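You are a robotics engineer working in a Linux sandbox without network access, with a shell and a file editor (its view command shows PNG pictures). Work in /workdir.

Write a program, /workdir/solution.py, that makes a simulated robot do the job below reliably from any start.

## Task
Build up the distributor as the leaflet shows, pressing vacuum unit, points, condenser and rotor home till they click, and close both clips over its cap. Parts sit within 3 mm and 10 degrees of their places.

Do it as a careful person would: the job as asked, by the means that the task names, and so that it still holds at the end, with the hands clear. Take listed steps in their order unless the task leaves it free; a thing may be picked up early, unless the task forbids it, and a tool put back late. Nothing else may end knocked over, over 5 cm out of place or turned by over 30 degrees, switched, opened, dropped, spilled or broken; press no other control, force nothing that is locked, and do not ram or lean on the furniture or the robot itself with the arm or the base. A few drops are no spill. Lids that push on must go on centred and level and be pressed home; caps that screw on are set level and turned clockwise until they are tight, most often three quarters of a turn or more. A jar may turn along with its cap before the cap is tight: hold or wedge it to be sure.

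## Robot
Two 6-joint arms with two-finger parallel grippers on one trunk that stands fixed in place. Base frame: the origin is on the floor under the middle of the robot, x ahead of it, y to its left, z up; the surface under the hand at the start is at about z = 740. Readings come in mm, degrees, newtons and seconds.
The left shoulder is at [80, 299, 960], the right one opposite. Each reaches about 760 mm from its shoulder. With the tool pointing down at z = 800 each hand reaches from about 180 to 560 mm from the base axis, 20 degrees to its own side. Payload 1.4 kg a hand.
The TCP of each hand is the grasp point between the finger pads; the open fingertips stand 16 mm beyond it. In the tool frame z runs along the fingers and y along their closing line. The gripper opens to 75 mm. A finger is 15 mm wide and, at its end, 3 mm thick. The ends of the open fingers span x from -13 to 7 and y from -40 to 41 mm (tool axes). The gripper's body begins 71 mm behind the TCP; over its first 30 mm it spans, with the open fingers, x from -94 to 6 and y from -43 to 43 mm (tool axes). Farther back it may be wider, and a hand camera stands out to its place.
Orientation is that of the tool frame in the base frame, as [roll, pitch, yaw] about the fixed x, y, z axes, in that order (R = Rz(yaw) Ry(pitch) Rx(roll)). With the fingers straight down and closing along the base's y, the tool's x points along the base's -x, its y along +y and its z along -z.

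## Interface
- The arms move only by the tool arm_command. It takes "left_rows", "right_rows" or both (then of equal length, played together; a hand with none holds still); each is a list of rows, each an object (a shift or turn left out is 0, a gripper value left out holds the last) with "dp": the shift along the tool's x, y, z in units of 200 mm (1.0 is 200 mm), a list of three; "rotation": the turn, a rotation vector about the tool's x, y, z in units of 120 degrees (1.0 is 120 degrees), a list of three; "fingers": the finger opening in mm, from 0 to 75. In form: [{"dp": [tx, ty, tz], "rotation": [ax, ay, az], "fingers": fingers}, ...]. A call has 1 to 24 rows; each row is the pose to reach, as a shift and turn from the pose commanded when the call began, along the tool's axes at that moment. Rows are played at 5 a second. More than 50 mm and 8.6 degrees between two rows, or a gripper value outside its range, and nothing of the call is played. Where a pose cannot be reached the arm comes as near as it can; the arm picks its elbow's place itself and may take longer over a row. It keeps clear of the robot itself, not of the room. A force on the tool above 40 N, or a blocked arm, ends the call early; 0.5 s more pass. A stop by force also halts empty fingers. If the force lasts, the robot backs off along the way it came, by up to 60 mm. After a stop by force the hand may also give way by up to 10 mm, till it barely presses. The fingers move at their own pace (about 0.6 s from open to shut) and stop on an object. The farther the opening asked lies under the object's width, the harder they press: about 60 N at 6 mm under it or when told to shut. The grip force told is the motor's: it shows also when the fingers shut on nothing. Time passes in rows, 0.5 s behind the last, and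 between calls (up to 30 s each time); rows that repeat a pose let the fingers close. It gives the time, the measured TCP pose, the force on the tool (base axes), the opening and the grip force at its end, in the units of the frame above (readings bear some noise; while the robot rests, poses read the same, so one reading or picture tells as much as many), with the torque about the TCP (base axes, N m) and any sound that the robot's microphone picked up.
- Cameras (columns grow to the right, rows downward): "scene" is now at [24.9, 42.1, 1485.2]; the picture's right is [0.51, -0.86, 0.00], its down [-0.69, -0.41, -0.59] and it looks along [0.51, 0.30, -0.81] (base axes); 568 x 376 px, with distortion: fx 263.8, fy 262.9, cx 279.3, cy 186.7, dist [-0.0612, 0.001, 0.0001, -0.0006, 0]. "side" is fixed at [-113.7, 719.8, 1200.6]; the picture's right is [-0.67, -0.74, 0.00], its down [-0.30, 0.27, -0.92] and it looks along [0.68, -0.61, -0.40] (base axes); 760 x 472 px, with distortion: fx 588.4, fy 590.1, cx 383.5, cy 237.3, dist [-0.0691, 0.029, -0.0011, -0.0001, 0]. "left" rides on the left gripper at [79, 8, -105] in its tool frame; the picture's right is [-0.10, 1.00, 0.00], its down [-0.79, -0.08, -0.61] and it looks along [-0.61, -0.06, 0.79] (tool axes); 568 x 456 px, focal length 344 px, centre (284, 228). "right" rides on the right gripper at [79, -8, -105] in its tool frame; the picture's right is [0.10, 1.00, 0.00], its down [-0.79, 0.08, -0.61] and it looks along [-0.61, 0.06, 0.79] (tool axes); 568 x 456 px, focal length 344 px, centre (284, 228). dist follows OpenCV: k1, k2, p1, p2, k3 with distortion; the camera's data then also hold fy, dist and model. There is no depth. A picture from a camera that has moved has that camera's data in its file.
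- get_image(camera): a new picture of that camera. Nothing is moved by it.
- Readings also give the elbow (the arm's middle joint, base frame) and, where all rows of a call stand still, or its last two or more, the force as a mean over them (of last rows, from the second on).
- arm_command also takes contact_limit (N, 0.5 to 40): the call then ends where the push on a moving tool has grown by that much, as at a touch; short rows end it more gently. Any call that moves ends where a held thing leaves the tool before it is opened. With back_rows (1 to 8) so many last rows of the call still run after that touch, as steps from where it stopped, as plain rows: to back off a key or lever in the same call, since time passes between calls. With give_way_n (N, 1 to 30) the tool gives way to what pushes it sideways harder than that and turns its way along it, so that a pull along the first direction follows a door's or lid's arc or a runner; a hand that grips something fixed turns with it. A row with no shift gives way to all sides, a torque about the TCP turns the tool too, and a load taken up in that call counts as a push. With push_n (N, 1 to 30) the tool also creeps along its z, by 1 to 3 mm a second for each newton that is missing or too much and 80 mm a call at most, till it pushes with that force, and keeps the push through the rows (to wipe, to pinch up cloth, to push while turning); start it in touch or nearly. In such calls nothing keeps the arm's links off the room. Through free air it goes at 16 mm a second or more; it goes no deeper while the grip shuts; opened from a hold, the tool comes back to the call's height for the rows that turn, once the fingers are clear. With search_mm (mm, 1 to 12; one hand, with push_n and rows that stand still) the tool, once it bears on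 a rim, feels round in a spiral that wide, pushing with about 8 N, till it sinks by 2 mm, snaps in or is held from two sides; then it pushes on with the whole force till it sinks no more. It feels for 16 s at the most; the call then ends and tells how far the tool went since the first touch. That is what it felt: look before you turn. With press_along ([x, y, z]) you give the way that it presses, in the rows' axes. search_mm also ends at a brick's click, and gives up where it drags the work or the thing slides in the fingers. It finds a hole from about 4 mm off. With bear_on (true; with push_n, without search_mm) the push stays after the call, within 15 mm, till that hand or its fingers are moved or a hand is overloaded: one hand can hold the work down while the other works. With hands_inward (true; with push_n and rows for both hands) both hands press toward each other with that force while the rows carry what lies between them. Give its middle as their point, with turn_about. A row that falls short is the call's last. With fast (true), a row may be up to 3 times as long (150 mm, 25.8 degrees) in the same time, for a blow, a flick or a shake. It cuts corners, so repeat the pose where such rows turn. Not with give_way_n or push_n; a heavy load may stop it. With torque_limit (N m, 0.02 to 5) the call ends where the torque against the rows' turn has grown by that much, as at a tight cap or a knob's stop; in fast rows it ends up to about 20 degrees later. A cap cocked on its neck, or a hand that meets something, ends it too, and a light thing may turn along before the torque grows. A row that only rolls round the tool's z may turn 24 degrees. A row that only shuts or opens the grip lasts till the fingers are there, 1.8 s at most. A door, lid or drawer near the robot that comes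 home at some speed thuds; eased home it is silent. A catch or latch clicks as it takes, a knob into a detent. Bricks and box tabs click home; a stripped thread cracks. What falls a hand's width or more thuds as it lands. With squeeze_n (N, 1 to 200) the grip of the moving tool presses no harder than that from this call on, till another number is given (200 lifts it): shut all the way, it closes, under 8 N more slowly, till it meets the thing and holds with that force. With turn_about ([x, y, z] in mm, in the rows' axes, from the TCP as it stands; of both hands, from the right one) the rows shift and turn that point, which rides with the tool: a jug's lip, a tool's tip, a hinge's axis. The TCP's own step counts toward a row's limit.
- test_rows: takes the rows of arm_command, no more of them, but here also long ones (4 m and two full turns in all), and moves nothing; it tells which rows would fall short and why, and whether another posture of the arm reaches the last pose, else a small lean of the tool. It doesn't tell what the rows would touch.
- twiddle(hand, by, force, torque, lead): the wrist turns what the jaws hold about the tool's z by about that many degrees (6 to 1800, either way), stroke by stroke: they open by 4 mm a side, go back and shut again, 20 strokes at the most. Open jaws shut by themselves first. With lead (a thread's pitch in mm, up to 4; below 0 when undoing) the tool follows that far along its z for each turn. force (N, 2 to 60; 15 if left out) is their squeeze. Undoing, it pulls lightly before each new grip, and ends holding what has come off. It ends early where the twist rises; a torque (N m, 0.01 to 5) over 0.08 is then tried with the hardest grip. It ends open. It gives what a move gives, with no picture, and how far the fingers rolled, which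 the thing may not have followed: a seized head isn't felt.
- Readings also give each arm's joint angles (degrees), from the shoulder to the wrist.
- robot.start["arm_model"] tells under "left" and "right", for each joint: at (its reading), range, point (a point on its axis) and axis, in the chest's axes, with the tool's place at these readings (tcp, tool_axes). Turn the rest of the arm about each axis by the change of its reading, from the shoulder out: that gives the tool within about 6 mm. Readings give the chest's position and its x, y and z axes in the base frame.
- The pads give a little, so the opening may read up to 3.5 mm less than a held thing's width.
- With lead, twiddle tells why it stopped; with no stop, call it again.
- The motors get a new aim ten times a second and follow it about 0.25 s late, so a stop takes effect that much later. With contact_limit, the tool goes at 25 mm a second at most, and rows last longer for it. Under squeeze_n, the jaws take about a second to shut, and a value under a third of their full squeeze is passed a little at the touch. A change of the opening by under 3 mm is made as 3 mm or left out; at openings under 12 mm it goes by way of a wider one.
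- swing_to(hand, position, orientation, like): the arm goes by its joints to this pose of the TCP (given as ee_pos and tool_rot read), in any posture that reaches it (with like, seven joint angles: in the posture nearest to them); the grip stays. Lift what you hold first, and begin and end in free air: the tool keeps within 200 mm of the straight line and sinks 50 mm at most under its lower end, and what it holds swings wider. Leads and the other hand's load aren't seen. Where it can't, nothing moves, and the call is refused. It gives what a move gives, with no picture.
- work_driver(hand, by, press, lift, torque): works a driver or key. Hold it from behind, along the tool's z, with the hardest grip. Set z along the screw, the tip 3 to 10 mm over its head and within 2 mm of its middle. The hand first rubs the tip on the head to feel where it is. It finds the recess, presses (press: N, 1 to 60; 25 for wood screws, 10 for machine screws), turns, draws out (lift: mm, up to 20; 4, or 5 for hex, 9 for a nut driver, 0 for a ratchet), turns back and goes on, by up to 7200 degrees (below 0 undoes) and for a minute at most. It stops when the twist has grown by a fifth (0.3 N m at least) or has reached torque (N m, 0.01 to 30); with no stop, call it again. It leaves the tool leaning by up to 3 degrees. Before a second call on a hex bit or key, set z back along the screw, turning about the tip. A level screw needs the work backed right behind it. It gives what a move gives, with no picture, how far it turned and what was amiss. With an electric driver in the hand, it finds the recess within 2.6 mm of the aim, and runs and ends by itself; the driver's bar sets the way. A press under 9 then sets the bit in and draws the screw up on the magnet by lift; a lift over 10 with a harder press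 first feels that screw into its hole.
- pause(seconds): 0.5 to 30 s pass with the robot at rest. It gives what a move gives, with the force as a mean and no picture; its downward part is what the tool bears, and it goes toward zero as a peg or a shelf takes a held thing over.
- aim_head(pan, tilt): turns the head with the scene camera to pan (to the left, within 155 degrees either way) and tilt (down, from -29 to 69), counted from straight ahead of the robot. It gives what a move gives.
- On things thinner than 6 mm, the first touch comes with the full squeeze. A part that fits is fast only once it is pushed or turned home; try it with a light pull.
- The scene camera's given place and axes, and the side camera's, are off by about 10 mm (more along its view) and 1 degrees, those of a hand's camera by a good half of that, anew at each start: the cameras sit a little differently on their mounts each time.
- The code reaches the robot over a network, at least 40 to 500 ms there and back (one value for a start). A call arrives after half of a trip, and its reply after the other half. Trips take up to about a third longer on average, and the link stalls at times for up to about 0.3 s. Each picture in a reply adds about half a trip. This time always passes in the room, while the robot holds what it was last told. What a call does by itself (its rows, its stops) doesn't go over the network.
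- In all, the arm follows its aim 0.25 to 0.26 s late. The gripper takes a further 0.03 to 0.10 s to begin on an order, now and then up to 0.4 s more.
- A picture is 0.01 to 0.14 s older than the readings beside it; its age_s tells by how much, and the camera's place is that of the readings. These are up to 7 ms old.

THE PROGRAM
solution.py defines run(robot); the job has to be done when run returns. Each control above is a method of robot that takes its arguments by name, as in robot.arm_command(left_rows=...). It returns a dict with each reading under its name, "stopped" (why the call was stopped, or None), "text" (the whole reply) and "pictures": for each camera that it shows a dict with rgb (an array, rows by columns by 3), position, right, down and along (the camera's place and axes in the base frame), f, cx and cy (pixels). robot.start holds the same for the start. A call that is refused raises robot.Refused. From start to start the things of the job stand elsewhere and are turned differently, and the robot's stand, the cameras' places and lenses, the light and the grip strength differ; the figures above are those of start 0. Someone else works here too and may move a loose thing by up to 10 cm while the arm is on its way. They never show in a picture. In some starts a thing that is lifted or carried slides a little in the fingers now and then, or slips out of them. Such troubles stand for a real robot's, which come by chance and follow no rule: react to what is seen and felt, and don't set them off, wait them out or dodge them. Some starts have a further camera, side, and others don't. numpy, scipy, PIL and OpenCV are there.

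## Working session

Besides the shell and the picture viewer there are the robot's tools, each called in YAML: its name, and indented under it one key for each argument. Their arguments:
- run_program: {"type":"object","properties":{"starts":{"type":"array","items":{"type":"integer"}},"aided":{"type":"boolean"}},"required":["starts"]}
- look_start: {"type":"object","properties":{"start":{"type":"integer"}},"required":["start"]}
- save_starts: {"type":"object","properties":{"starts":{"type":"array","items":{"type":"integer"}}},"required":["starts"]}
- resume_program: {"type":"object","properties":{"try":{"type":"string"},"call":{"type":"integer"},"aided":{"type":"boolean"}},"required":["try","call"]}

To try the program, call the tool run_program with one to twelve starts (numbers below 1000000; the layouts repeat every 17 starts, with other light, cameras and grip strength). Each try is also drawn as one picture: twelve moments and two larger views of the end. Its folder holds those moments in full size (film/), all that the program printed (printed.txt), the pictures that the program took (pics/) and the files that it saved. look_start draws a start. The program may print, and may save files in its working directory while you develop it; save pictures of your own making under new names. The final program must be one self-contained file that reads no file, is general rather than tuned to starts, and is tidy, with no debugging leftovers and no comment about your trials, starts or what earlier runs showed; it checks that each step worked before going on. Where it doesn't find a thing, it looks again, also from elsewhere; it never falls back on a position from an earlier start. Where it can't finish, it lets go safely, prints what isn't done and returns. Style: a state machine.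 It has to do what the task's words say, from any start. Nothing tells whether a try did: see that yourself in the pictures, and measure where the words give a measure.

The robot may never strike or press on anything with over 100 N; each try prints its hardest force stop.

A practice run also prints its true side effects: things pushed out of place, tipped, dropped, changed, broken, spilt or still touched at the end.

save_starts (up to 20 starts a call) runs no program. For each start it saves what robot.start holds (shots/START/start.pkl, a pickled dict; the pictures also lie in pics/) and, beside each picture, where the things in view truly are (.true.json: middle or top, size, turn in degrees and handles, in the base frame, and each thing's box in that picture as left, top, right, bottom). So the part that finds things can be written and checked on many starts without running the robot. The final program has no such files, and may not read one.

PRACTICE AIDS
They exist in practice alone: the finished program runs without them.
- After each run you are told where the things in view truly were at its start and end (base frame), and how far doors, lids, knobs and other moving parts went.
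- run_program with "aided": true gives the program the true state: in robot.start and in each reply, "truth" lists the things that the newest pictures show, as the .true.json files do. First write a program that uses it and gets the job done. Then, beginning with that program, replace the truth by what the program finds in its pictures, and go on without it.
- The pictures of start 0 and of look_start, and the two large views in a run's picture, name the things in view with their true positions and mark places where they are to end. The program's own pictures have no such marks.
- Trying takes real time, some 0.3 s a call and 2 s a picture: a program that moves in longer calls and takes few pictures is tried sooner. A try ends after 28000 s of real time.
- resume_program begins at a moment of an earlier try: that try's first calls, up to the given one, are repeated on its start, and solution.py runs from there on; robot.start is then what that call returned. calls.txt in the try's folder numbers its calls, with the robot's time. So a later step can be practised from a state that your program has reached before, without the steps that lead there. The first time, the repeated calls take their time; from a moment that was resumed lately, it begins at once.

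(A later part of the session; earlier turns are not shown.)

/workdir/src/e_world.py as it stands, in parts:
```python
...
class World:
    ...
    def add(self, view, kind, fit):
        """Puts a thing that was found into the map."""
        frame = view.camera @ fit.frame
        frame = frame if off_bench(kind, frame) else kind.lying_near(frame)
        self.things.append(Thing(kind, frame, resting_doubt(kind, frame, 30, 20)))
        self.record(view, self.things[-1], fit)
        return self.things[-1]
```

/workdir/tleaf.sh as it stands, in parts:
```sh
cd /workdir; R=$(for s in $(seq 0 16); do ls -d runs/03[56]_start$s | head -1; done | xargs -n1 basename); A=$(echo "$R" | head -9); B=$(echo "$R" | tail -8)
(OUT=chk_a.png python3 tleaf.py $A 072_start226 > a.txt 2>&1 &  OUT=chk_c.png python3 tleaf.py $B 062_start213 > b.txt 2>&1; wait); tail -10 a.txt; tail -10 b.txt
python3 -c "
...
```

run_program:
  starts: [281,291,294,295,297,298,300,302,303,304,305,306]

```text
start 281: the program ran to its end; ended at 1539 s after 675 calls; force stops 0; side effects: none; picture: runs/077_start281/film.png
truly, at the start (base frame, mm): breaker plate middle [618.0, 75.0, 749.0], turned -171.0 degrees; distributor shaft middle [496.0, 262.0, 787.0], turned 164.0 degrees; advance weight middle [290.0, 121.0, 744.0], turned -88.0 degrees; advance weight middle [338.0, -113.0, 744.0], turned -5.0 degrees; distributor cap middle [377.0, 27.0, 790.0], turned -80.0 degrees; vacuum unit middle [326.0, 190.0, 763.0], turned -101.0 degrees; breaker points middle [644.0, 190.0, 747.0], turned 119.0 degrees; condenser middle [412.0, 210.0, 748.0], turned 140.0 degrees; rotor middle [511.0, -217.0, 749.0], turned -53.0 degrees; left spring clip middle [513.0, 206.0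, 812.0], turned to 75.0 degrees (shut 0.0, open 75.0); right spring clip middle [513.0, 44.0, 812.0], turned to 75.0 degrees (shut 0.0, open 75.0)
truly, at the end (base frame, mm): breaker plate middle [509.0, 125.0, 823.0], turned -88.0 degrees; distributor shaft middle [513.0, 125.0, 821.0], turned -85.0 degrees; advance weight middle [501.0, 138.0, 850.0], turned 94.0 degrees; advance weight middle [526.0, 112.0, 850.0], turned -89.0 degrees; distributor cap middle [513.0, 125.0, 868.0], turned 90.0 degrees; vacuum unit middle [451.0, 125.0, 794.0], turned -90.0 degrees; breaker points middle [512.0, 151.0, 826.0], turned -88.0 degrees; condenser middle [514.0, 99.0, 826.0], turned 91.0 degrees; rotor middle [513.0, 116.0, 867.0], turned -91.0 degrees; brass thrust washer middle [398.0, -485.0, 744.0], turned -90.0 degrees; zinc anode middle [398.0, -560.0, 747.0], turned -90.0 degrees; new propeller middle [523.0, -550.0, 757.0], turned -90.0 degrees; left spring clip middle [513.0, 181.0, 832.0], turned to -0.0 degrees (shut 0.0, open 75.0)
truly, parts that move: left spring clip turns from 0 (shut) to 75 (open) degrees: 75 at the start, -0 to 75 on the way, -0 at the end; right spring clip turns from 0 (shut) to 75 (open) degrees: 75 at the start, -0 to 75 on the way, 0 at the end; green gift box inner wall turns from 90 (shut) to 0 (open) degrees: -0 at the start, -0 to -0 on the way, -0 at the end; green gift box wall top turns from 90 (shut) to 0 (open) degrees: -0 at the start, -0 to -0 on the way, -0 at the end
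Setback: the vacuum unit does not click
Setback: the left arm was stopped: stopped in row 9 (left hand): the held thing left the tool; the commanded pose is now the measured one
The distributor is built up and both clips are closed.

start 291: the program ran to its end; ended at 1860 s after 810 calls; force stops 0; side effects: none; picture: runs/077_start291/film.png
truly, at the start (base frame, mm): breaker plate middle [395.0, 172.0, 749.0], turned 64.0 degrees; distributor shaft middle [362.0, -277.0, 762.0], turned -99.0 degrees; advance weight middle [378.0, -79.0, 744.0], turned 79.0 degrees; advance weight middle [478.0, -227.0, 744.0], turned -37.0 degrees; distributor cap middle [402.0, -398.0, 790.0], turned -102.0 degrees; vacuum unit middle [335.0, 39.0, 763.0], turned -110.0 degrees; breaker points middle [565.0, -25.0, 747.0], turned -86.0 degrees; condenser middle [540.0, 64.0, 748.0], turned 83.0 degrees; rotor middle [317.0, -117.0, 749.0], turned -102.0 degrees; left spring clip middle [463.0, 6.0, 812.0], turned to 75.0 degrees (shut 0.0, open 75.0); right spring clip middle [463.0, -156.0, 812.0], turned to 75.0 degrees (shut 0.0, open 75.0)
truly, at the end (base frame, mm): breaker plate middle [459.0, -75.0, 823.0], turned -90.0 degrees; distributor shaft middle [463.0, -75.0, 821.0], turned -92.0 degrees; advance weight middle [473.0, -89.0, 850.0], turned -93.0 degrees; distributor cap middle [463.0, -76.0, 868.0], turned 90.0 degrees; vacuum unit middle [401.0, -75.0, 794.0], turned -90.0 degrees; breaker points middle [463.0, -49.0, 826.0], turned -91.0 degrees; condenser middle [463.0, -101.0, 826.0], turned 89.0 degrees; rotor middle [463.0, -84.0, 867.0], turned -90.0 degrees; jerky middle [358.0, 480.0, 750.0], turned 0.0 degrees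; green gift box inner wall middle [423.0, 594.0, 741.0], turned to -0.0 degrees (shut 90.0, open 0.0); brass thrust washer middle [348.0, -685.0, 744.0], turned -90.0 degrees; smoked cheese middle [513.0, 480.0, 751.0], turned 0.0 degrees; right spring clip middle [463.0, -131.0, 832.0], turned to 0.0 degrees (shut 0.0, open 75.0); zinc anode middle [348.0, -760.0, 747.0], turned -90.0 degrees
truly, parts that move: left spring clip turns from 0 (shut) to 75 (open) degrees: 75 at the start, -0 to 75 on the way, 0 at the end; right spring clip turns from 0 (shut) to 75 (open) degrees: 75 at the start, 0 to 75 on the way, 0 at the end; green gift box inner wall turns from 90 (shut) to 0 (open) degrees: -0 at the start, -0 to -0 on the way, -0 at the end; green gift box wall top turns from 90 (shut) to 0 (open) degrees: -0 at the start, -0 to -0 on the way, -0 at the end; green gift box left side turns from 90 (shut) to 0 (open) degrees: -0 at the start, -0 to -0 on the way, -0 at the end; green gift box left front ear turns from 90 (shut) to 0 (open) degrees: -0 at the start, -0 to -0 on the way, -0 at the end
Setback: the right hand is held up
Setback: the left arm cannot reach a pose
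Setback: the left arm cannot reach a pose
Setback: the condenser does not go in
Setback: a clip does not click
The distributor is built up and both clips are closed.

start 294: the program ran to its end; ended at 1151 s after 524 calls; force stops 0; side effects: none; picture: runs/077_start294/film.png
truly, at the start (base frame, mm): breaker plate middle [452.0, 23.0, 749.0], turned 99.0 degrees; distributor shaft middle [502.0, 331.0, 762.0], turned 47.0 degrees; advance weight middle [311.0, 51.0, 744.0], turned -68.0 degrees; advance weight middle [465.0, -100.0, 744.0], turned -167.0 degrees; distributor cap middle [611.0, -120.0, 790.0], turned 76.0 degrees; vacuum unit middle [349.0, 314.0, 763.0], turned -86.0 degrees; breaker points middle [419.0, 244.0, 747.0], turned 126.0 degrees; condenser middle [407.0, 453.0, 748.0], turned 147.0 degrees; rotor middle [619.0, 120.0, 749.0], turned -78.0 degrees; right spring clip middle [513.0, 94.0, 812.0], turned to 75.0 degrees (shut 0.0, open 75.0); jerky middle [408.0, 730.0, 750.0], turned 0.0 degrees; left spring clip middle [513.0, 256.0, 812.0], turned to 75.0 degrees (shut 0.0, open 75.0)
truly, at the end (base frame, mm): breaker plate middle [509.0, 175.0, 823.0], turned -89.0 degrees; distributor shaft middle [513.0, 175.0, 821.0], turned -91.0 degrees; advance weight middle [496.0, 182.0, 851.0], turned 129.0 degrees; advance weight middle [523.0, 162.0, 850.0], turned -89.0 degrees; distributor cap middle [512.0, 175.0, 868.0], turned 90.0 degrees; vacuum unit middle [451.0, 175.0, 794.0], turned -90.0 degrees; breaker points middle [513.0, 201.0, 826.0], turned -90.0 degrees; condenser middle [513.0, 149.0, 826.0], turned -89.0 degrees; rotor middle [513.0, 166.0, 867.0], turned -89.0 degrees; brass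 thrust washer middle [398.0, -435.0, 744.0], turned -90.0 degrees; zinc anode middle [398.0, -510.0, 747.0], turned -90.0 degrees; new propeller middle [523.0, -500.0, 757.0], turned -90.0 degrees; left spring clip middle [513.0, 231.0, 832.0], turned to 0.0 degrees (shut 0.0, open 75.0); jerky middle [408.0, 730.0, 750.0], turned 0.0 degrees
truly, parts that move: right spring clip turns from 0 (shut) to 75 (open) degrees: 75 at the start, -0 to 75 on the way, 0 at the end; left spring clip turns from 0 (shut) to 75 (open) degrees: 75 at the start, -0 to 75 on the way, 0 at the end; green gift box inner wall turns from 90 (shut) to 0 (open) degrees: -0 at the start, -0 to -0 on the way, -0 at the end
The distributor is built up and both clips are closed.

start 295: the program ran to its end; ended at 1085 s after 489 calls; force stops 0; side effects: none; picture: runs/077_start295/film.png
truly, at the start (base frame, mm): breaker plate middle [350.0, 252.0, 749.0], turned 50.0 degrees; distributor shaft middle [393.0, 87.0, 762.0], turned -140.0 degrees; advance weight middle [401.0, -22.0, 744.0], turned 149.0 degrees; advance weight middle [384.0, 57.0, 744.0], turned -107.0 degrees; distributor cap middle [525.0, 42.0, 790.0], turned -122.0 degrees; vacuum unit middle [495.0, 347.0, 763.0], turned -116.0 degrees; breaker points middle [436.0, 281.0, 747.0], turned 13.0 degrees; condenser middle [408.0, 344.0, 748.0], turned -136.0 degrees; rotor middle [597.0, 280.0, 749.0], turned -49.0 degrees; left spring clip middle [513.0, 306.0, 812.0], turned to 75.0 degrees (shut 0.0, open 75.0); right spring clip middle [513.0, 144.0, 812.0], turned to 75.0 degrees (shut 0.0, open 75.0)
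truly, at the end (base frame, mm): breaker plate middle [509.0, 225.0, 823.0], turned -88.0 degrees; distributor shaft middle [513.0, 225.0, 821.0], turned -90.0 degrees; advance weight middle [525.0, 211.0, 850.0], turned -90.0 degrees; advance weight middle [502.0, 239.0, 851.0], turned 89.0 degrees; distributor cap middle [513.0, 225.0, 868.0], turned -90.0 degrees; vacuum unit middle [451.0, 225.0, 794.0], turned -90.0 degrees; breaker points middle [512.0, 251.0, 826.0], turned -89.0 degrees; condenser middle [514.0, 199.0, 826.0], turned -89.0 degrees; rotor middle [513.0, 216.0, 867.0], turned -90.0 degrees; zinc anode middle [398.0, -460.0, 747.0], turned -90.0 degrees; brass thrust washer middle [398.0, -385.0, 744.0], turned -90.0 degrees; left spring clip middle [513.0, 281.0, 832.0], turned to -0.0 degrees (shut 0.0, open 75.0); new propeller middle [523.0, -450.0, 757.0], turned -90.0 degrees; right spring clip middle [513.0, 169.0, 832.0], turned to 0.0 degrees (shut 0.0, open 75.0)
truly, parts that move: left spring clip turns from 0 (shut) to 75 (open) degrees: 75 at the start, -0 to 75 on the way, -0 at the end; right spring clip turns from 0 (shut) to 75 (open) degrees: 75 at the start, -0 to 75 on the way, 0 at the end; green gift box inner wall turns from 90 (shut) to 0 (open) degrees: -0 at the start, -0 to -0 on the way, -0 at the end; green gift box wall top turns from 90 (shut) to 0 (open) degrees: -0 at the start, -0 to -0 on the way, -0 at the end
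The distributor is built up and both clips are closed.

start 297: the program ran to its end; ended at 1083 s after 463 calls; force stops 0; side effects: none; picture: runs/077_start297/film.png
truly, at the start (base frame, mm): breaker plate middle [483.0, 243.0, 749.0], turned -45.0 degrees; distributor shaft middle [368.0, -78.0, 763.0], turned -125.0 degrees; advance weight middle [525.0, 7.0, 744.0], turned 177.0 degrees; advance weight middle [238.0, -88.0, 744.0], turned -144.0 degrees; distributor cap middle [337.0, -260.0, 790.0], turned -148.0 degrees; vacuum unit middle [283.0, 139.0, 763.0], turned -67.0 degrees; breaker points middle [327.0, 246.0, 747.0], turned -44.0 degrees; condenser middle [426.0, 469.0, 748.0], turned -103.0 degrees; rotor middle [526.0, -152.0, 749.0], turned 150.0 degrees; right spring clip middle [413.0, -6.0, 812.0], turned to 75.0 degrees (shut 0.0, open 75.0); left spring clip middle [413.0, 157.0, 812.0], turned to 75.0 degrees (shut 0.0, open 75.0); distributor leaflet middle [677.0, 75.0, 873.0], turned -90.0 degrees
truly, at the end (base frame, mm): distributor shaft middle [413.0, 75.0, 821.0], turned 93.0 degrees; advance weight middle [425.0, 62.0, 850.0], turned -88.0 degrees; advance weight middle [401.0, 88.0, 851.0], turned 92.0 degrees; distributor cap middle [413.0, 76.0, 868.0], turned -90.0 degrees; vacuum unit middle [351.0, 75.0, 794.0], turned -90.0 degrees; breaker points middle [412.0, 101.0, 826.0], turned -88.0 degrees; condenser middle [414.0, 50.0, 826.0], turned 92.0 degrees; rotor middle [413.0, 66.0, 867.0], turned -89.0 degrees; brass thrust washer middle [298.0, -535.0, 744.0], turned -90.0 degrees; zinc anode middle [298.0, -610.0, 747.0], turned -90.0 degrees; jerky middle [308.0, 630.0, 750.0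], turned 0.0 degrees; new propeller middle [423.0, -600.0, 757.0], turned -90.0 degrees; left spring clip middle [413.0, 132.0, 832.0], turned to -0.0 degrees (shut 0.0, open 75.0); smoked cheese middle [463.0, 630.0, 751.0], turned 0.0 degrees; green gift box inner wall middle [373.0, 744.0, 741.0], turned to -0.0 degrees (shut 90.0, open 0.0)
truly, parts that move: right spring clip turns from 0 (shut) to 75 (open) degrees: 75 at the start, -0 to 75 on the way, -0 at the end; left spring clip turns from 0 (shut) to 75 (open) degrees: 75 at the start, -0 to 75 on the way, -0 at the end; green gift box inner wall turns from 90 (shut) to 0 (open) degrees: -0 at the start, -0 to -0 on the way, -0 at the end; green gift box wall top turns from 90 (shut) to 0 (open) degrees: -0 at the start, -0 to -0 on the way, -0 at the end; green gift box front wall turns from 90 (shut) to 0 (open) degrees: -0 at the start, -0 to -0 on the way, -0 at the end; green gift box right front ear turns from 90 (shut) to 0 (open) degrees: -0 at the start, -0 to -0 on the way, -0 at the end
The distributor is built up and both clips are closed.

start 298: the program ran to its end; ended at 1619 s after 670 calls; force stops 0; side effects: none; picture: runs/077_start298/film.png
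truly, at the start (base frame, mm): breaker plate middle [618.0, 75.0, 749.0], turned -171.0 degrees; distributor shaft middle [496.0, 262.0, 787.0], turned 164.0 degrees; advance weight middle [290.0, 121.0, 744.0], turned -87.0 degrees; advance weight middle [338.0, -113.0, 744.0], turned -5.0 degrees; distributor cap middle [377.0, 27.0, 790.0], turned -80.0 degrees; vacuum unit middle [326.0, 190.0, 763.0], turned -101.0 degrees; breaker points middle [644.0, 190.0, 747.0], turned 119.0 degrees; condenser middle [412.0, 211.0, 748.0], turned 140.0 degrees; rotor middle [511.0, -217.0, 749.0], turned -53.0 degrees; left spring clip middle [513.0, 207.0, 812.0], turned to 75.0 degrees (shut 0.0, open 75.0); right spring clip middle [513.0, 44.0, 812.0], turned to 75.0 degrees (shut 0.0, open 75.0)
truly, at the end (base frame, mm): breaker plate middle [509.0, 125.0, 823.0], turned -89.0 degrees; distributor shaft middle [513.0, 125.0, 821.0], turned -90.0 degrees; advance weight middle [502.0, 138.0, 851.0], turned 90.0 degrees; advance weight middle [525.0, 111.0, 850.0], turned -92.0 degrees; distributor cap middle [513.0, 125.0, 868.0], turned -90.0 degrees; vacuum unit middle [451.0, 125.0, 794.0], turned -90.0 degrees; breaker points middle [512.0, 151.0, 826.0], turned -89.0 degrees; condenser middle [514.0, 99.0, 826.0], turned 91.0 degrees; rotor middle [513.0, 116.0, 867.0], turned -90.0 degrees; brass thrust washer middle [398.0, -485.0, 744.0], turned -90.0 degrees; zinc anode middle [398.0, -560.0, 747.0], turned -90.0 degrees; jerky middle [408.0, 680.0, 750.0], turned 0.0 degrees; new propeller middle [523.0, -550.0, 757.0], turned -90.0 degrees; left spring clip middle [513.0, 182.0, 832.0], turned to 0.0 degrees (shut 0.0, open 75.0)
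truly, parts that move: left spring clip turns from 0 (shut) to 75 (open) degrees: 75 at the start, -0 to 75 on the way, 0 at the end; right spring clip turns from 0 (shut) to 75 (open) degrees: 75 at the start, -0 to 75 on the way, 0 at the end; green gift box inner wall turns from 90 (shut) to 0 (open) degrees: -0 at the start, -0 to -0 on the way, -0 at the end
Setback: the left hand is held up
Setback: the vacuum unit is no longer where it was
The distributor is built up and both clips are closed.

start 300: the program ran to its end; ended at 1118 s after 458 calls; force stops 0; side effects: none; picture: runs/077_start300/film.png
truly, at the start (base frame, mm): breaker plate middle [397.0, 152.0, 749.0], turned 83.0 degrees; distributor shaft middle [570.0, 138.0, 780.0], turned -180.0 degrees; advance weight middle [484.0, 26.0, 744.0], turned -133.0 degrees; advance weight middle [341.0, -31.0, 744.0], turned -91.0 degrees; distributor cap middle [538.0, -101.0, 790.0], turned -77.0 degrees; vacuum unit middle [401.0, 251.0, 763.0], turned -114.0 degrees; breaker points middle [515.0, 494.0, 747.0], turned -66.0 degrees; condenser middle [440.0, 357.0, 748.0], turned -89.0 degrees; rotor middle [363.0, 52.0, 749.0], turned -9.0 degrees; brass thrust washer middle [398.0, -385.0, 744.0], turned -90.0 degrees; zinc anode middle [398.0, -460.0, 747.0], turned -90.0 degrees; left spring clip middle [513.0, 307.0, 812.0], turned to 75.0 degrees (shut 0.0, open 75.0); right spring clip middle [513.0, 144.0, 812.0], turned to 75.0 degrees (shut 0.0, open 75.0); new propeller middle [523.0, -450.0, 757.0], turned -90.0 degrees
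truly, at the end (base frame, mm): breaker plate middle [509.0, 225.0, 823.0], turned -91.0 degrees; distributor shaft middle [513.0, 225.0, 821.0], turned 90.0 degrees; advance weight middle [524.0, 211.0, 850.0], turned -91.0 degrees; advance weight middle [502.0, 239.0, 851.0], turned 88.0 degrees; distributor cap middle [513.0, 225.0, 868.0], turned 90.0 degrees; vacuum unit middle [451.0, 225.0, 794.0], turned -90.0 degrees; breaker points middle [514.0, 251.0, 826.0], turned -92.0 degrees; condenser middle [513.0, 199.0, 826.0], turned -91.0 degrees; rotor middle [513.0, 216.0, 867.0], turned -88.0 degrees; zinc anode middle [398.0, -460.0, 747.0], turned -90.0 degrees; brass thrust washer middle [398.0, -385.0, 744.0], turned -90.0 degrees; left spring clip middle [513.0, 282.0, 832.0], turned to -0.0 degrees (shut 0.0, open 75.0); new propeller middle [523.0, -450.0, 757.0], turned -90.0 degrees; right spring clip middle [513.0, 169.0, 832.0], turned to 0.0 degrees (shut 0.0, open 75.0)
truly, parts that move: left spring clip turns from 0 (shut) to 75 (open) degrees: 75 at the start, -0 to 75 on the way, -0 at the end; right spring clip turns from 0 (shut) to 75 (open) degrees: 75 at the start, -0 to 75 on the way, 0 at the end; green gift box inner wall turns from 90 (shut) to 0 (open) degrees: -0 at the start, -0 to -0 on the way, -0 at the end
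The distributor is built up and both clips are closed.

start 302: the program ran to its end; ended at 1663 s after 782 calls; force stops 0; side effects: none; picture: runs/077_start302/film.png
truly, at the start (base frame, mm): breaker plate middle [545.0, 322.0, 749.0], turned 30.0 degrees; distributor shaft middle [407.0, -120.0, 762.0], turned 155.0 degrees; advance weight middle [519.0, -211.0, 744.0], turned -27.0 degrees; advance weight middle [544.0, 154.0, 744.0], turned -102.0 degrees; distributor cap middle [326.0, 33.0, 790.0], turned -175.0 degrees; vacuum unit middle [334.0, 169.0, 763.0], turned -80.0 degrees; breaker points middle [531.0, -4.0, 747.0], turned 124.0 degrees; condenser middle [379.0, 389.0, 748.0], turned 130.0 degrees; rotor middle [445.0, -292.0, 749.0], turned 40.0 degrees; left spring clip middle [463.0, 156.0, 812.0], turned to 75.0 degrees (shut 0.0, open 75.0); right spring clip middle [463.0, -6.0, 812.0], turned to 75.0 degrees (shut 0.0, open 75.0); brass thrust washer middle [348.0, -535.0, 744.0], turned -90.0 degrees; zinc anode middle [348.0, -610.0, 747.0], turned -90.0 degrees; new propeller middle [473.0, -600.0, 757.0], turned -90.0 degrees; distributor leaflet middle [727.0, 75.0, 873.0], turned -90.0 degrees
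truly, at the end (base frame, mm): breaker plate middle [459.0, 75.0, 823.0], turned -90.0 degrees; distributor shaft middle [463.0, 75.0, 821.0], turned 92.0 degrees; advance weight middle [474.0, 62.0, 850.0], turned -87.0 degrees; advance weight middle [452.0, 88.0, 851.0], turned 91.0 degrees; distributor cap middle [463.0, 75.0, 868.0], turned 89.0 degrees; vacuum unit middle [401.0, 75.0, 794.0], turned -90.0 degrees; breaker points middle [463.0, 101.0, 826.0], turned -90.0 degrees; condenser middle [463.0, 49.0, 826.0], turned 90.0 degrees; rotor middle [463.0, 66.0, 867.0], turned -89.0 degrees; brass thrust washer middle [348.0, -535.0, 744.0], turned -90.0 degrees; zinc anode middle [348.0, -610.0, 747.0], turned -90.0 degrees; jerky middle [358.0, 630.0, 750.0], turned 0.0 degrees; new propeller middle [473.0, -600.0, 757.0], turned -90.0 degrees; left spring clip middle [463.0, 131.0, 832.0], turned to -0.0 degrees (shut 0.0, open 75.0); smoked cheese middle [513.0, 630.0, 751.0], turned 0.0 degrees
truly, parts that move: left spring clip turns from 0 (shut) to 75 (open) degrees: 75 at the start, -0 to 75 on the way, -0 at the end; right spring clip turns from 0 (shut) to 75 (open) degrees: 75 at the start, -0 to 75 on the way, 0 at the end; green gift box inner wall turns from 90 (shut) to 0 (open) degrees: -0 at the start, -0 to -0 on the way, -0 at the end; green gift box left front ear turns from 90 (shut) to 0 (open) degrees: -0 at the start, -0 to -0 on the way, -0 at the end
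Setback: the left hand is held up
Setback: the right arm was stopped: stopped in row 9 (right hand): the held thing left the tool; the commanded pose is now the measured one
Setback: the right arm was stopped: stopped in row 21 (right hand): the held thing left the tool; the commanded pose is now the measured one
Setback: the left arm was stopped: stopped in row 8 (left hand): the held thing left the tool; the commanded pose is now the measured one
The distributor is built up and both clips are closed.

start 303: the program ran to its end; ended at 933 s after 442 calls; force stops 0; side effects: none; picture: runs/077_start303/film.png
truly, at the start (base frame, mm): breaker plate middle [658.0, -102.0, 749.0], turned 12.0 degrees; distributor shaft middle [287.0, -315.0, 762.0], turned 87.0 degrees; advance weight middle [238.0, -456.0, 744.0], turned 16.0 degrees; advance weight middle [336.0, -708.0, 744.0], turned 58.0 degrees; distributor cap middle [356.0, -520.0, 790.0], turned 125.0 degrees; vacuum unit middle [438.0, -144.0, 763.0], turned -126.0 degrees; breaker points middle [416.0, -64.0, 747.0], turned 172.0 degrees; condenser middle [542.0, -173.0, 748.0], turned -67.0 degrees; rotor middle [565.0, -247.0, 749.0], turned -54.0 degrees; right spring clip middle [429.0, -367.0, 812.0], turned to 75.0 degrees (shut 0.0, open 75.0); left spring clip middle [544.0, -252.0, 812.0], turned to 75.0 degrees (shut 0.0, open 75.0)
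truly, at the end (base frame, mm): breaker plate middle [658.0, -102.0, 749.0], turned 12.0 degrees; distributor shaft middle [287.0, -315.0, 762.0], turned 87.0 degrees; advance weight middle [238.0, -456.0, 744.0], turned 16.0 degrees; advance weight middle [336.0, -708.0, 744.0], turned 58.0 degrees; distributor cap middle [356.0, -520.0, 790.0], turned 125.0 degrees; vacuum unit middle [443.0, -266.0, 794.0], turned -135.0 degrees; breaker points middle [416.0, -64.0, 747.0], turned 172.0 degrees; condenser middle [542.0, -173.0, 748.0], turned -67.0 degrees; rotor middle [565.0, -247.0, 749.0], turned -54.0 degrees; right spring clip middle [429.0, -367.0, 812.0], turned to 75.0 degrees (shut 0.0, open 75.0); left spring clip middle [544.0, -252.0, 812.0], turned to 75.0 degrees (shut 0.0, open 75.0)
truly, parts that move: right spring clip turns from 0 (shut) to 75 (open) degrees: 75 at the start, 75 to 75 on the way, 75 at the end; left spring clip turns from 0 (shut) to 75 (open) degrees: 75 at the start, 75 to 75 on the way, 75 at the end; green gift box inner wall turns from 90 (shut) to 0 (open) degrees: -0 at the start, -0 to -0 on the way, -0 at the end
Setback: the housing was not found
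Setback: the housing was not found
Setback: the housing was not found
Setback: the plate is no longer where it was
Setback: the plate was not found
Setback: the plate was not found
Setback: the plate was not found
Setback: the plate was not found
Not done: plate, points, condenser, shaft, weight, weight, rotor, cap, clip, clip

start 304: the program ran to its end; ended at 1430 s after 626 calls; force stops 0; side effects: none; picture: runs/077_start304/film.png
truly, at the start (base frame, mm): breaker plate middle [413.0, 510.0, 749.0], turned 29.0 degrees; distributor shaft middle [399.0, 50.0, 762.0], turned 161.0 degrees; advance weight middle [491.0, -8.0, 744.0], turned 160.0 degrees; advance weight middle [329.0, -85.0, 744.0], turned 110.0 degrees; distributor cap middle [558.0, -204.0, 790.0], turned 17.0 degrees; vacuum unit middle [380.0, 178.0, 763.0], turned -104.0 degrees; breaker points middle [571.0, 235.0, 747.0], turned -50.0 degrees; condenser middle [452.0, 367.0, 748.0], turned -106.0 degrees; rotor middle [571.0, -101.0, 749.0], turned 42.0 degrees; left spring clip middle [513.0, 207.0, 812.0], turned to 75.0 degrees (shut 0.0, open 75.0); right spring clip middle [513.0, 44.0, 812.0], turned to 75.0 degrees (shut 0.0, open 75.0)
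truly, at the end (base frame, mm): breaker plate middle [509.0, 125.0, 823.0], turned -88.0 degrees; distributor shaft middle [513.0, 126.0, 821.0], turned 90.0 degrees; advance weight middle [524.0, 111.0, 850.0], turned -95.0 degrees; advance weight middle [502.0, 138.0, 850.0], turned 91.0 degrees; distributor cap middle [512.0, 126.0, 868.0], turned -90.0 degrees; vacuum unit middle [451.0, 125.0, 794.0], turned -90.0 degrees; breaker points middle [512.0, 151.0, 826.0], turned -88.0 degrees; condenser middle [514.0, 99.0, 826.0], turned 92.0 degrees; rotor middle [513.0, 117.0, 867.0], turned -90.0 degrees; brass thrust washer middle [398.0, -485.0, 744.0], turned -90.0 degrees; zinc anode middle [398.0, -560.0, 747.0], turned -90.0 degrees; jerky middle [408.0, 680.0, 750.0], turned 0.0 degrees; new propeller middle [523.0, -550.0, 757.0], turned -90.0 degrees; left spring clip middle [513.0, 182.0, 832.0], turned to 0.0 degrees (shut 0.0, open 75.0)
truly, parts that move: left spring clip turns from 0 (shut) to 75 (open) degrees: 75 at the start, -0 to 75 on the way, 0 at the end; right spring clip turns from 0 (shut) to 75 (open) degrees: 75 at the start, -0 to 75 on the way, -0 at the end; green gift box inner wall turns from 90 (shut) to 0 (open) degrees: -0 at the start, -0 to -0 on the way, -0 at the end; green gift box wall top turns from 90 (shut) to 0 (open) degrees: -0 at the start, -0 to -0 on the way, -0 at the end
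Setback: the left arm was stopped: stopped in row 10 (left hand): the held thing left the tool; the commanded pose is now the measured one
Setback: the shaft was not found
The distributor is built up and both clips are closed.

start 305: the program ran to its end; ended at 1250 s after 537 calls; force stops 0; side effects: none; picture: runs/077_start305/film.png
truly, at the start (base frame, mm): breaker plate middle [603.0, 518.0, 749.0], turned 104.0 degrees; distributor shaft middle [463.0, 11.0, 762.0], turned -94.0 degrees; advance weight middle [411.0, 104.0, 744.0], turned -4.0 degrees; advance weight middle [343.0, -40.0, 744.0], turned -26.0 degrees; distributor cap middle [558.0, -148.0, 790.0], turned -157.0 degrees; vacuum unit middle [375.0, 366.0, 763.0], turned -58.0 degrees; breaker points middle [458.0, 544.0, 747.0], turned 74.0 degrees; condenser middle [361.0, 441.0, 748.0], turned 54.0 degrees; rotor middle [331.0, 95.0, 749.0], turned 14.0 degrees; brass thrust washer middle [398.0, -435.0, 744.0], turned -90.0 degrees; zinc anode middle [398.0, -510.0, 747.0], turned -90.0 degrees; left spring clip middle [513.0, 256.0, 812.0], turned to 75.0 degrees (shut 0.0, open 75.0); new propeller middle [523.0, -500.0, 757.0], turned -90.0 degrees; right spring clip middle [513.0, 94.0, 812.0], turned to 75.0 degrees (shut 0.0, open 75.0)
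truly, at the end (base frame, mm): breaker plate middle [509.0, 175.0, 823.0], turned -90.0 degrees; distributor shaft middle [513.0, 175.0, 821.0], turned -86.0 degrees; advance weight middle [501.0, 187.0, 851.0], turned 96.0 degrees; advance weight middle [525.0, 162.0, 850.0], turned -88.0 degrees; distributor cap middle [512.0, 175.0, 868.0], turned 90.0 degrees; vacuum unit middle [451.0, 175.0, 794.0], turned -90.0 degrees; breaker points middle [513.0, 201.0, 826.0], turned -91.0 degrees; condenser middle [513.0, 149.0, 826.0], turned 90.0 degrees; rotor middle [513.0, 166.0, 867.0], turned -87.0 degrees; brass thrust washer middle [398.0, -435.0, 744.0], turned -90.0 degrees; zinc anode middle [398.0, -510.0, 747.0], turned -90.0 degrees; left spring clip middle [513.0, 231.0, 832.0], turned to -0.0 degrees (shut 0.0, open 75.0); new propeller middle [523.0, -500.0, 757.0], turned -90.0 degrees; jerky middle [408.0, 730.0, 750.0], turned 0.0 degrees
truly, parts that move: left spring clip turns from 0 (shut) to 75 (open) degrees: 75 at the start, -0 to 75 on the way, -0 at the end; right spring clip turns from 0 (shut) to 75 (open) degrees: 75 at the start, -0 to 75 on the way, -0 at the end; green gift box inner wall turns from 90 (shut) to 0 (open) degrees: -0 at the start, -0 to -0 on the way, -0 at the end; green gift box wall top turns from 90 (shut) to 0 (open) degrees: -0 at the start, -0 to -0 on the way, -0 at the end
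Setback: the left arm was stopped: stopped in row 17 (left hand): the held thing left the tool; the commanded pose is now the measured one
Setback: the left arm was stopped: stopped in row 6 (left hand): the held thing left the tool; the commanded pose is now the measured one
Setback: the cap is no longer where it was
The distributor is built up and both clips are closed.

start 306: the program ran to its end; ended at 1257 s after 531 calls; force stops 0; side effects: none; picture: runs/077_start306/film.png
truly, at the start (base frame, mm): breaker plate middle [429.0, 418.0, 749.0], turned 0.0 degrees; distributor shaft middle [379.0, 137.0, 762.0], turned 63.0 degrees; advance weight middle [577.0, 300.0, 744.0], turned -10.0 degrees; advance weight middle [571.0, 90.0, 744.0], turned -10.0 degrees; distributor cap middle [418.0, -71.0, 790.0], turned -145.0 degrees; vacuum unit middle [373.0, 313.0, 763.0], turned -110.0 degrees; breaker points middle [519.0, 464.0, 747.0], turned 4.0 degrees; condenser middle [306.0, 320.0, 748.0], turned 35.0 degrees; rotor middle [441.0, 41.0, 749.0], turned 94.0 degrees; right spring clip middle [513.0, 94.0, 812.0], turned to 75.0 degrees (shut 0.0, open 75.0); left spring clip middle [513.0, 256.0, 812.0], turned to 75.0 degrees (shut 0.0, open 75.0)
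truly, at the end (base frame, mm): breaker plate middle [509.0, 175.0, 823.0], turned -88.0 degrees; distributor shaft middle [513.0, 175.0, 821.0], turned 93.0 degrees; advance weight middle [501.0, 189.0, 851.0], turned 89.0 degrees; distributor cap middle [512.0, 175.0, 868.0], turned -90.0 degrees; vacuum unit middle [451.0, 175.0, 794.0], turned -90.0 degrees; breaker points middle [512.0, 201.0, 826.0], turned -89.0 degrees; condenser middle [514.0, 149.0, 826.0], turned 91.0 degrees; rotor middle [513.0, 166.0, 867.0], turned -90.0 degrees; brass thrust washer middle [398.0, -435.0, 744.0], turned -90.0 degrees; zinc anode middle [398.0, -510.0, 747.0], turned -90.0 degrees; left spring clip middle [513.0, 231.0, 832.0], turned to -0.0 degrees (shut 0.0, open 75.0); new propeller middle [523.0, -500.0, 757.0], turned -90.0 degrees; jerky middle [408.0, 730.0, 750.0], turned 0.0 degrees
truly, parts that move: right spring clip turns from 0 (shut) to 75 (open) degrees: 75 at the start, -0 to 75 on the way, 0 at the end; left spring clip turns from 0 (shut) to 75 (open) degrees: 75 at the start, -0 to 75 on the way, -0 at the end; green gift box inner wall turns from 90 (shut) to 0 (open) degrees: -0 at the start, -0 to -0 on the way, -0 at the end
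Setback: the left hand is held up
Setback: the left arm was stopped: stopped in row 6 (left hand): the held thing left the tool; the commanded pose is now the measured one
Setback: the fingers do not get round the weight
The distributor is built up and both clips are closed.
```

```bash
cd /workdir; ls runs/077_start303 runs/077_start303/pics | head -30; ls runs/077_start303/pics | wc -l; ls runs/077_start294/pics | wc -l; ls -d runs/*start{14,31,48,65,116,133,201,218,235} 2>/dev/null; head -20 runs/077_start303/calls.txt | cut -c1-150
```

```text
runs/077_start303:
calls.txt
film
film.png
pics
printed.txt
solution.py

runs/077_start303/pics:
000_left.json
000_left.png
000_right.json
000_right.png
000_scene.json
000_scene.png
000_side.json
000_side.png
006_left.json
006_left.png
008_left.json
008_left.png
013_right.json
013_right.png
018_left.json
018_left.png
023_right.json
023_right.png
028_left.json
028_left.png
031_left.json
302
230
runs/036_start14
runs/041_start31
runs/042_start48
runs/044_start65
runs/053_start116
runs/054_start116
runs/055_start133
runs/056_start201
runs/061_start218
runs/071_start235
1 1.1 s swing_to
2 2.3 s swing_to
3 3.1 s swing_to
4 7.7 s arm_command
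5 7.8 s get_image
6 10.6 s arm_command
7 10.7 s get_image
8 14.9 s arm_command
9 15.7 s swing_to
10 18.9 s arm_command
11 19.0 s get_image
12 23.1 s arm_command
13 23.9 s swing_to
14 26.9 s arm_command
15 27.0 s get_image
16 30.6 s arm_command
17 31.4 s swing_to
18 34.0 s arm_command
19 34.1 s get_image
20 37.4 s arm_command
```

View /workdir/runs/077_start303/film.png

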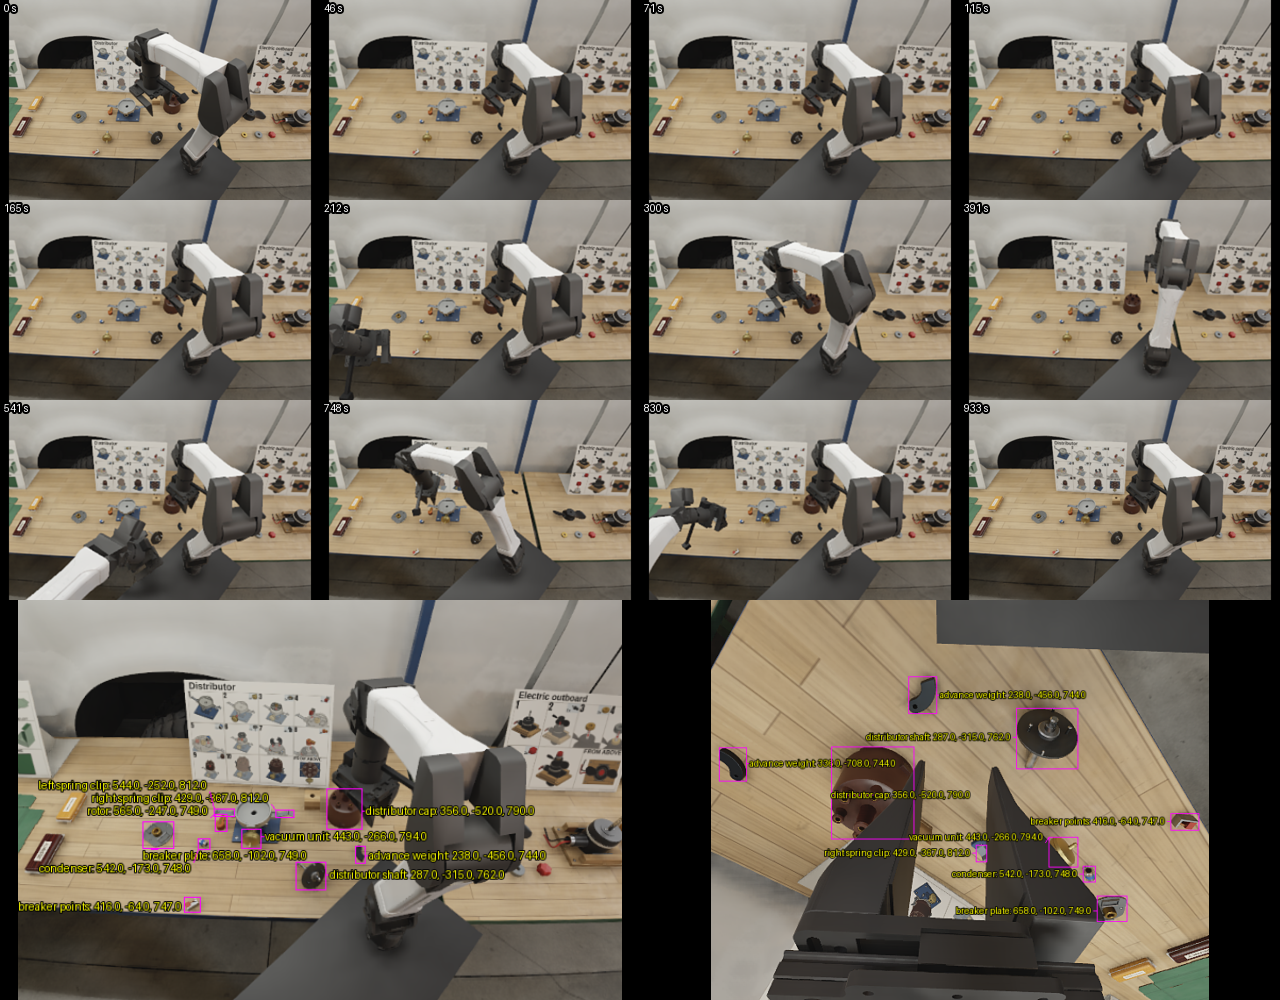

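```bash
cd /workdir; cat > t81.py <<'P'
import glob, json, sys
from solution import *
from PIL import Image
d = sys.argv[1]; names = sorted(glob.glob(d + '/pics/*_left.png') + glob.glob(d + '/pics/*_right.png'))
print(len(names), [n.split('/')[-1][:-4] for n in names][:70])
sel = [names[int(i)] for i in sys.argv[2:]]
ims = []
for n in sel:
    im = cv2.imread(n); im = cv2.resize(im[::-1, ::-1], (378, 304), interpolation=cv2.INTER_AREA); cv2.putText(im, n.split('/')[-1], (4, 16), 0, .5, (0, 255, 255), 2); ims.append(im)
while len(ims) % 4: ims.append(np.zeros_like(ims[0]))
cv2.imwrite('chk_a.png', np.vstack([np.hstack(ims[i:i + 4]) for i in range(0, len(ims), 4)]))
P
python3 t81.py runs/077_start303 2 3 4 5 6 7 8 9 10 11 12 13 14 15 16 17; cat runs/077_start303/pics/013_right.json | head -c 600
```

```text
149 ['000_left', '000_right', '006_left', '008_left', '013_right', '018_left', '023_right', '028_left', '031_left', '036_right', '039_right', '044_left', '047_left', '052_right', '054_right', '059_left', '064_right', '067_right', '073_left', '075_left', '080_right', '085_left', '090_right', '095_left', '098_left', '103_right', '105_right', '110_left', '112_left', '117_right', '119_right', '124_left', '129_right', '133_left', '139_left', '141_left', '146_right', '150_left', '155_right', '159_left', '162_left', '166_right', '171_left', '173_left', '175_left', '180_right', '182_right', '186_left', '191_right', '195_left', '200_left', '203_left', '205_left', '207_left', '209_left', '212_left', '217_right', '219_right', '222_right', '224_right', '227_right', '230_right', '234_right', '236_right', '246_right', '248_right', '250_right', '259_right', '273_right', '277_right']
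{"position": [283.1, -274.8, 1029.2], "right": [-0.1991, 0.9796, -0.0277], "down": [0.5876, 0.142, 0.7966], "along": [0.7843, 0.1423, -0.6038], "f": 344.0, "cx": 284.0, "cy": 228.0, "age_s": 0.035}
```

View /workdir/chk_a.png

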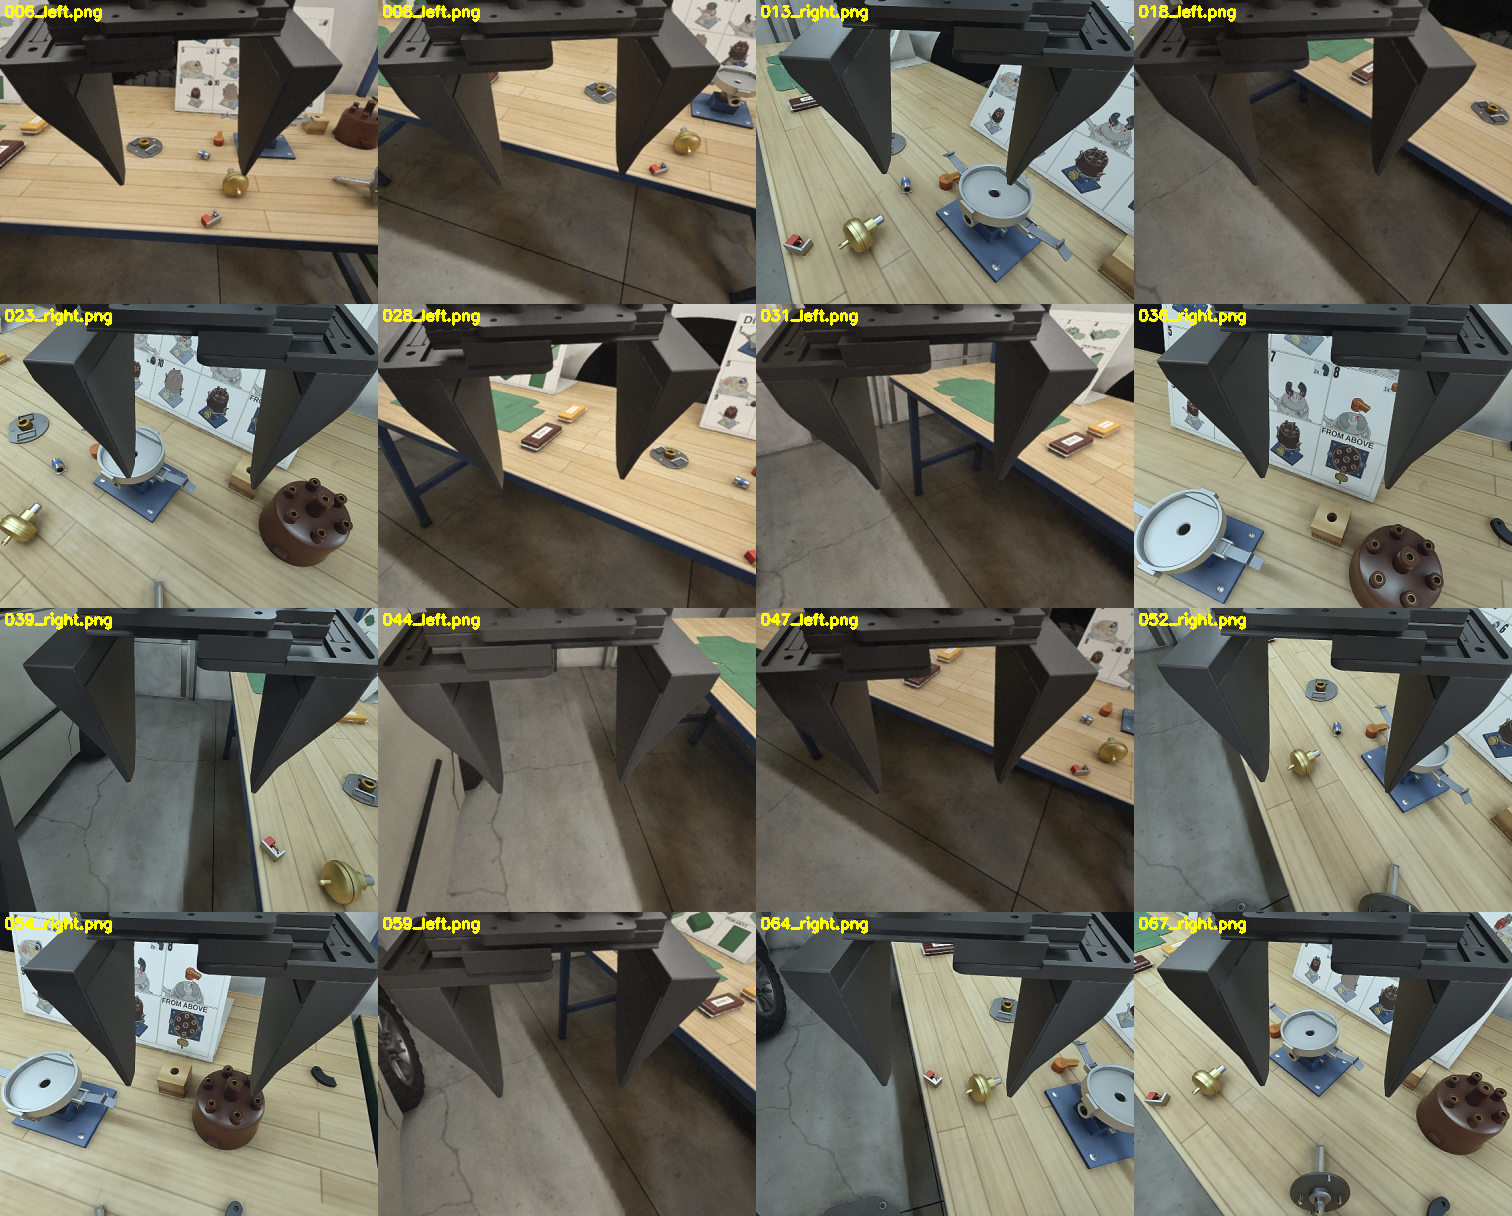

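```bash
cd /workdir; cat > t82.py <<'P'
import glob, json, sys, re
import numpy as np, cv2
rows = []
seen = set()
for d in sorted(glob.glob('runs/0[4-7]*_start*'), reverse=True) + sorted(glob.glob('shots/*')):
    s = re.findall(r'(\d+)$', d)[0]
    if s in seen: continue
    for cam in ('left', 'right'):
        fs = sorted(glob.glob(f'{d}/pics/*_{cam}.png'))[1:]
        if len(fs) < 6: continue
        seen.add(s)
        px = np.vstack([cv2.blur(cv2.imread(f), (3, 3))[::8, ::8, ::-1].reshape(-1, 3) for f in fs[2::max(1, len(fs) // 6)]]).astype(float) + 1
        r, b = np.log(px[:, 0] / px[:, 1]), np.log(px[:, 2] / px[:, 1])
        ok = (r - b > 0.2) & (px[:, 1] > 70) & (r < .45)
        H, re_, be = np.histogram2d(r[ok], b[ok], bins=[np.arange(-.2, .5, .01), np.arange(-.9, .1, .01)])
        H = cv2.GaussianBlur(H, (0, 0), 2); i, j = np.unravel_index(H.argmax(), H.shape)
        rows.append((int(s), cam, np.exp(re_[i] + .005), np.exp(be[j] + .005), np.median(px[ok, 1])))
A = np.array([r[2:] for r in rows]); print(len(rows)); print('red', np.percentile(A[:, 0], [0, 1, 5, 50, 95, 99, 100]).round(2)); print('blue', np.percentile(A[:, 1], [0, 1, 5, 50, 95, 99, 100]).round(2)); print('r/b', np.percentile(A[:, 0] / A[:, 1], [0, 1, 5, 50, 95, 99, 100]).round(2));print('g', np.percentile(A[:, 2], [0, 1, 5, 50, 95, 99, 100]).round(0))
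for r in sorted(rows, key=lambda r: r[2])[:6] + sorted(rows, key=lambda r: r[2])[-4:]+ sorted(rows, key=lambda r: r[3])[:3] + sorted(rows, key=lambda r: r[3])[-3:]: print(r[0], r[1], np.round(r[2:], 2))
P
time python3 t82.py; python3 - <<'P'
import glob
print([n.split('/')[-1][:-4] for n in sorted(glob.glob('/workdir/runs/077_start294/pics/*_left.png') + glob.glob('/workdir/runs/077_start294/pics/*_right.png'))][-55:])
P
```

```text
262
red [1.03 1.08 1.09 1.14 1.2  1.24 1.28]
blue [0.72 0.72 0.74 0.77 0.82 0.84 0.85]
r/b [1.26 1.29 1.34 1.48 1.63 1.7  1.77]
g [112. 120. 125. 152. 173. 187. 194.]
303 right [  1.03   0.81 166.  ]
17 right [  1.05   0.83 149.  ]
255 left [  1.08   0.79 158.  ]
246 left [  1.08   0.81 126.  ]
239 right [  1.08   0.85 173.  ]
134 left [  1.08   0.81 162.  ]
220 left [  1.24   0.74 150.  ]
33 left [  1.24   0.73 137.  ]
210 right [  1.28   0.72 137.  ]
208 right [  1.28   0.73 145.  ]
260 left [  1.2    0.72 125.  ]
294 left [  1.23   0.72 134.  ]
210 right [  1.28   0.72 137.  ]
120 left [  1.09   0.84 153.  ]
42 right [  1.09   0.84 143.  ]
239 right [  1.08   0.85 173.  ]
['293_left', '301_left', '304_left', '309_left', '312_left', '314_left', '322_left', '327_left', '333_left', '336_left', '341_left', '345_left', '347_left', '354_left', '357_left', '359_left', '367_left', '374_left', '376_left', '378_left', '384_right', '386_right', '396_right', '399_right', '409_left', '411_left', '421_left', '423_left', '425_left', '430_left', '436_left', '440_left', '442_left', '444_left', '450_left', '452_left', '454_left', '461_left', '476_right', '478_right', '480_right', '490_right', '493_right', '499_right', '504_left', '506_left', '513_left', '516_left', '518_left', '524_left', '527_left', '532_left', '535_left', '556_right', '574_left']
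real	0m35.082s
user	0m14.:00s
sys	0m1.239s
```

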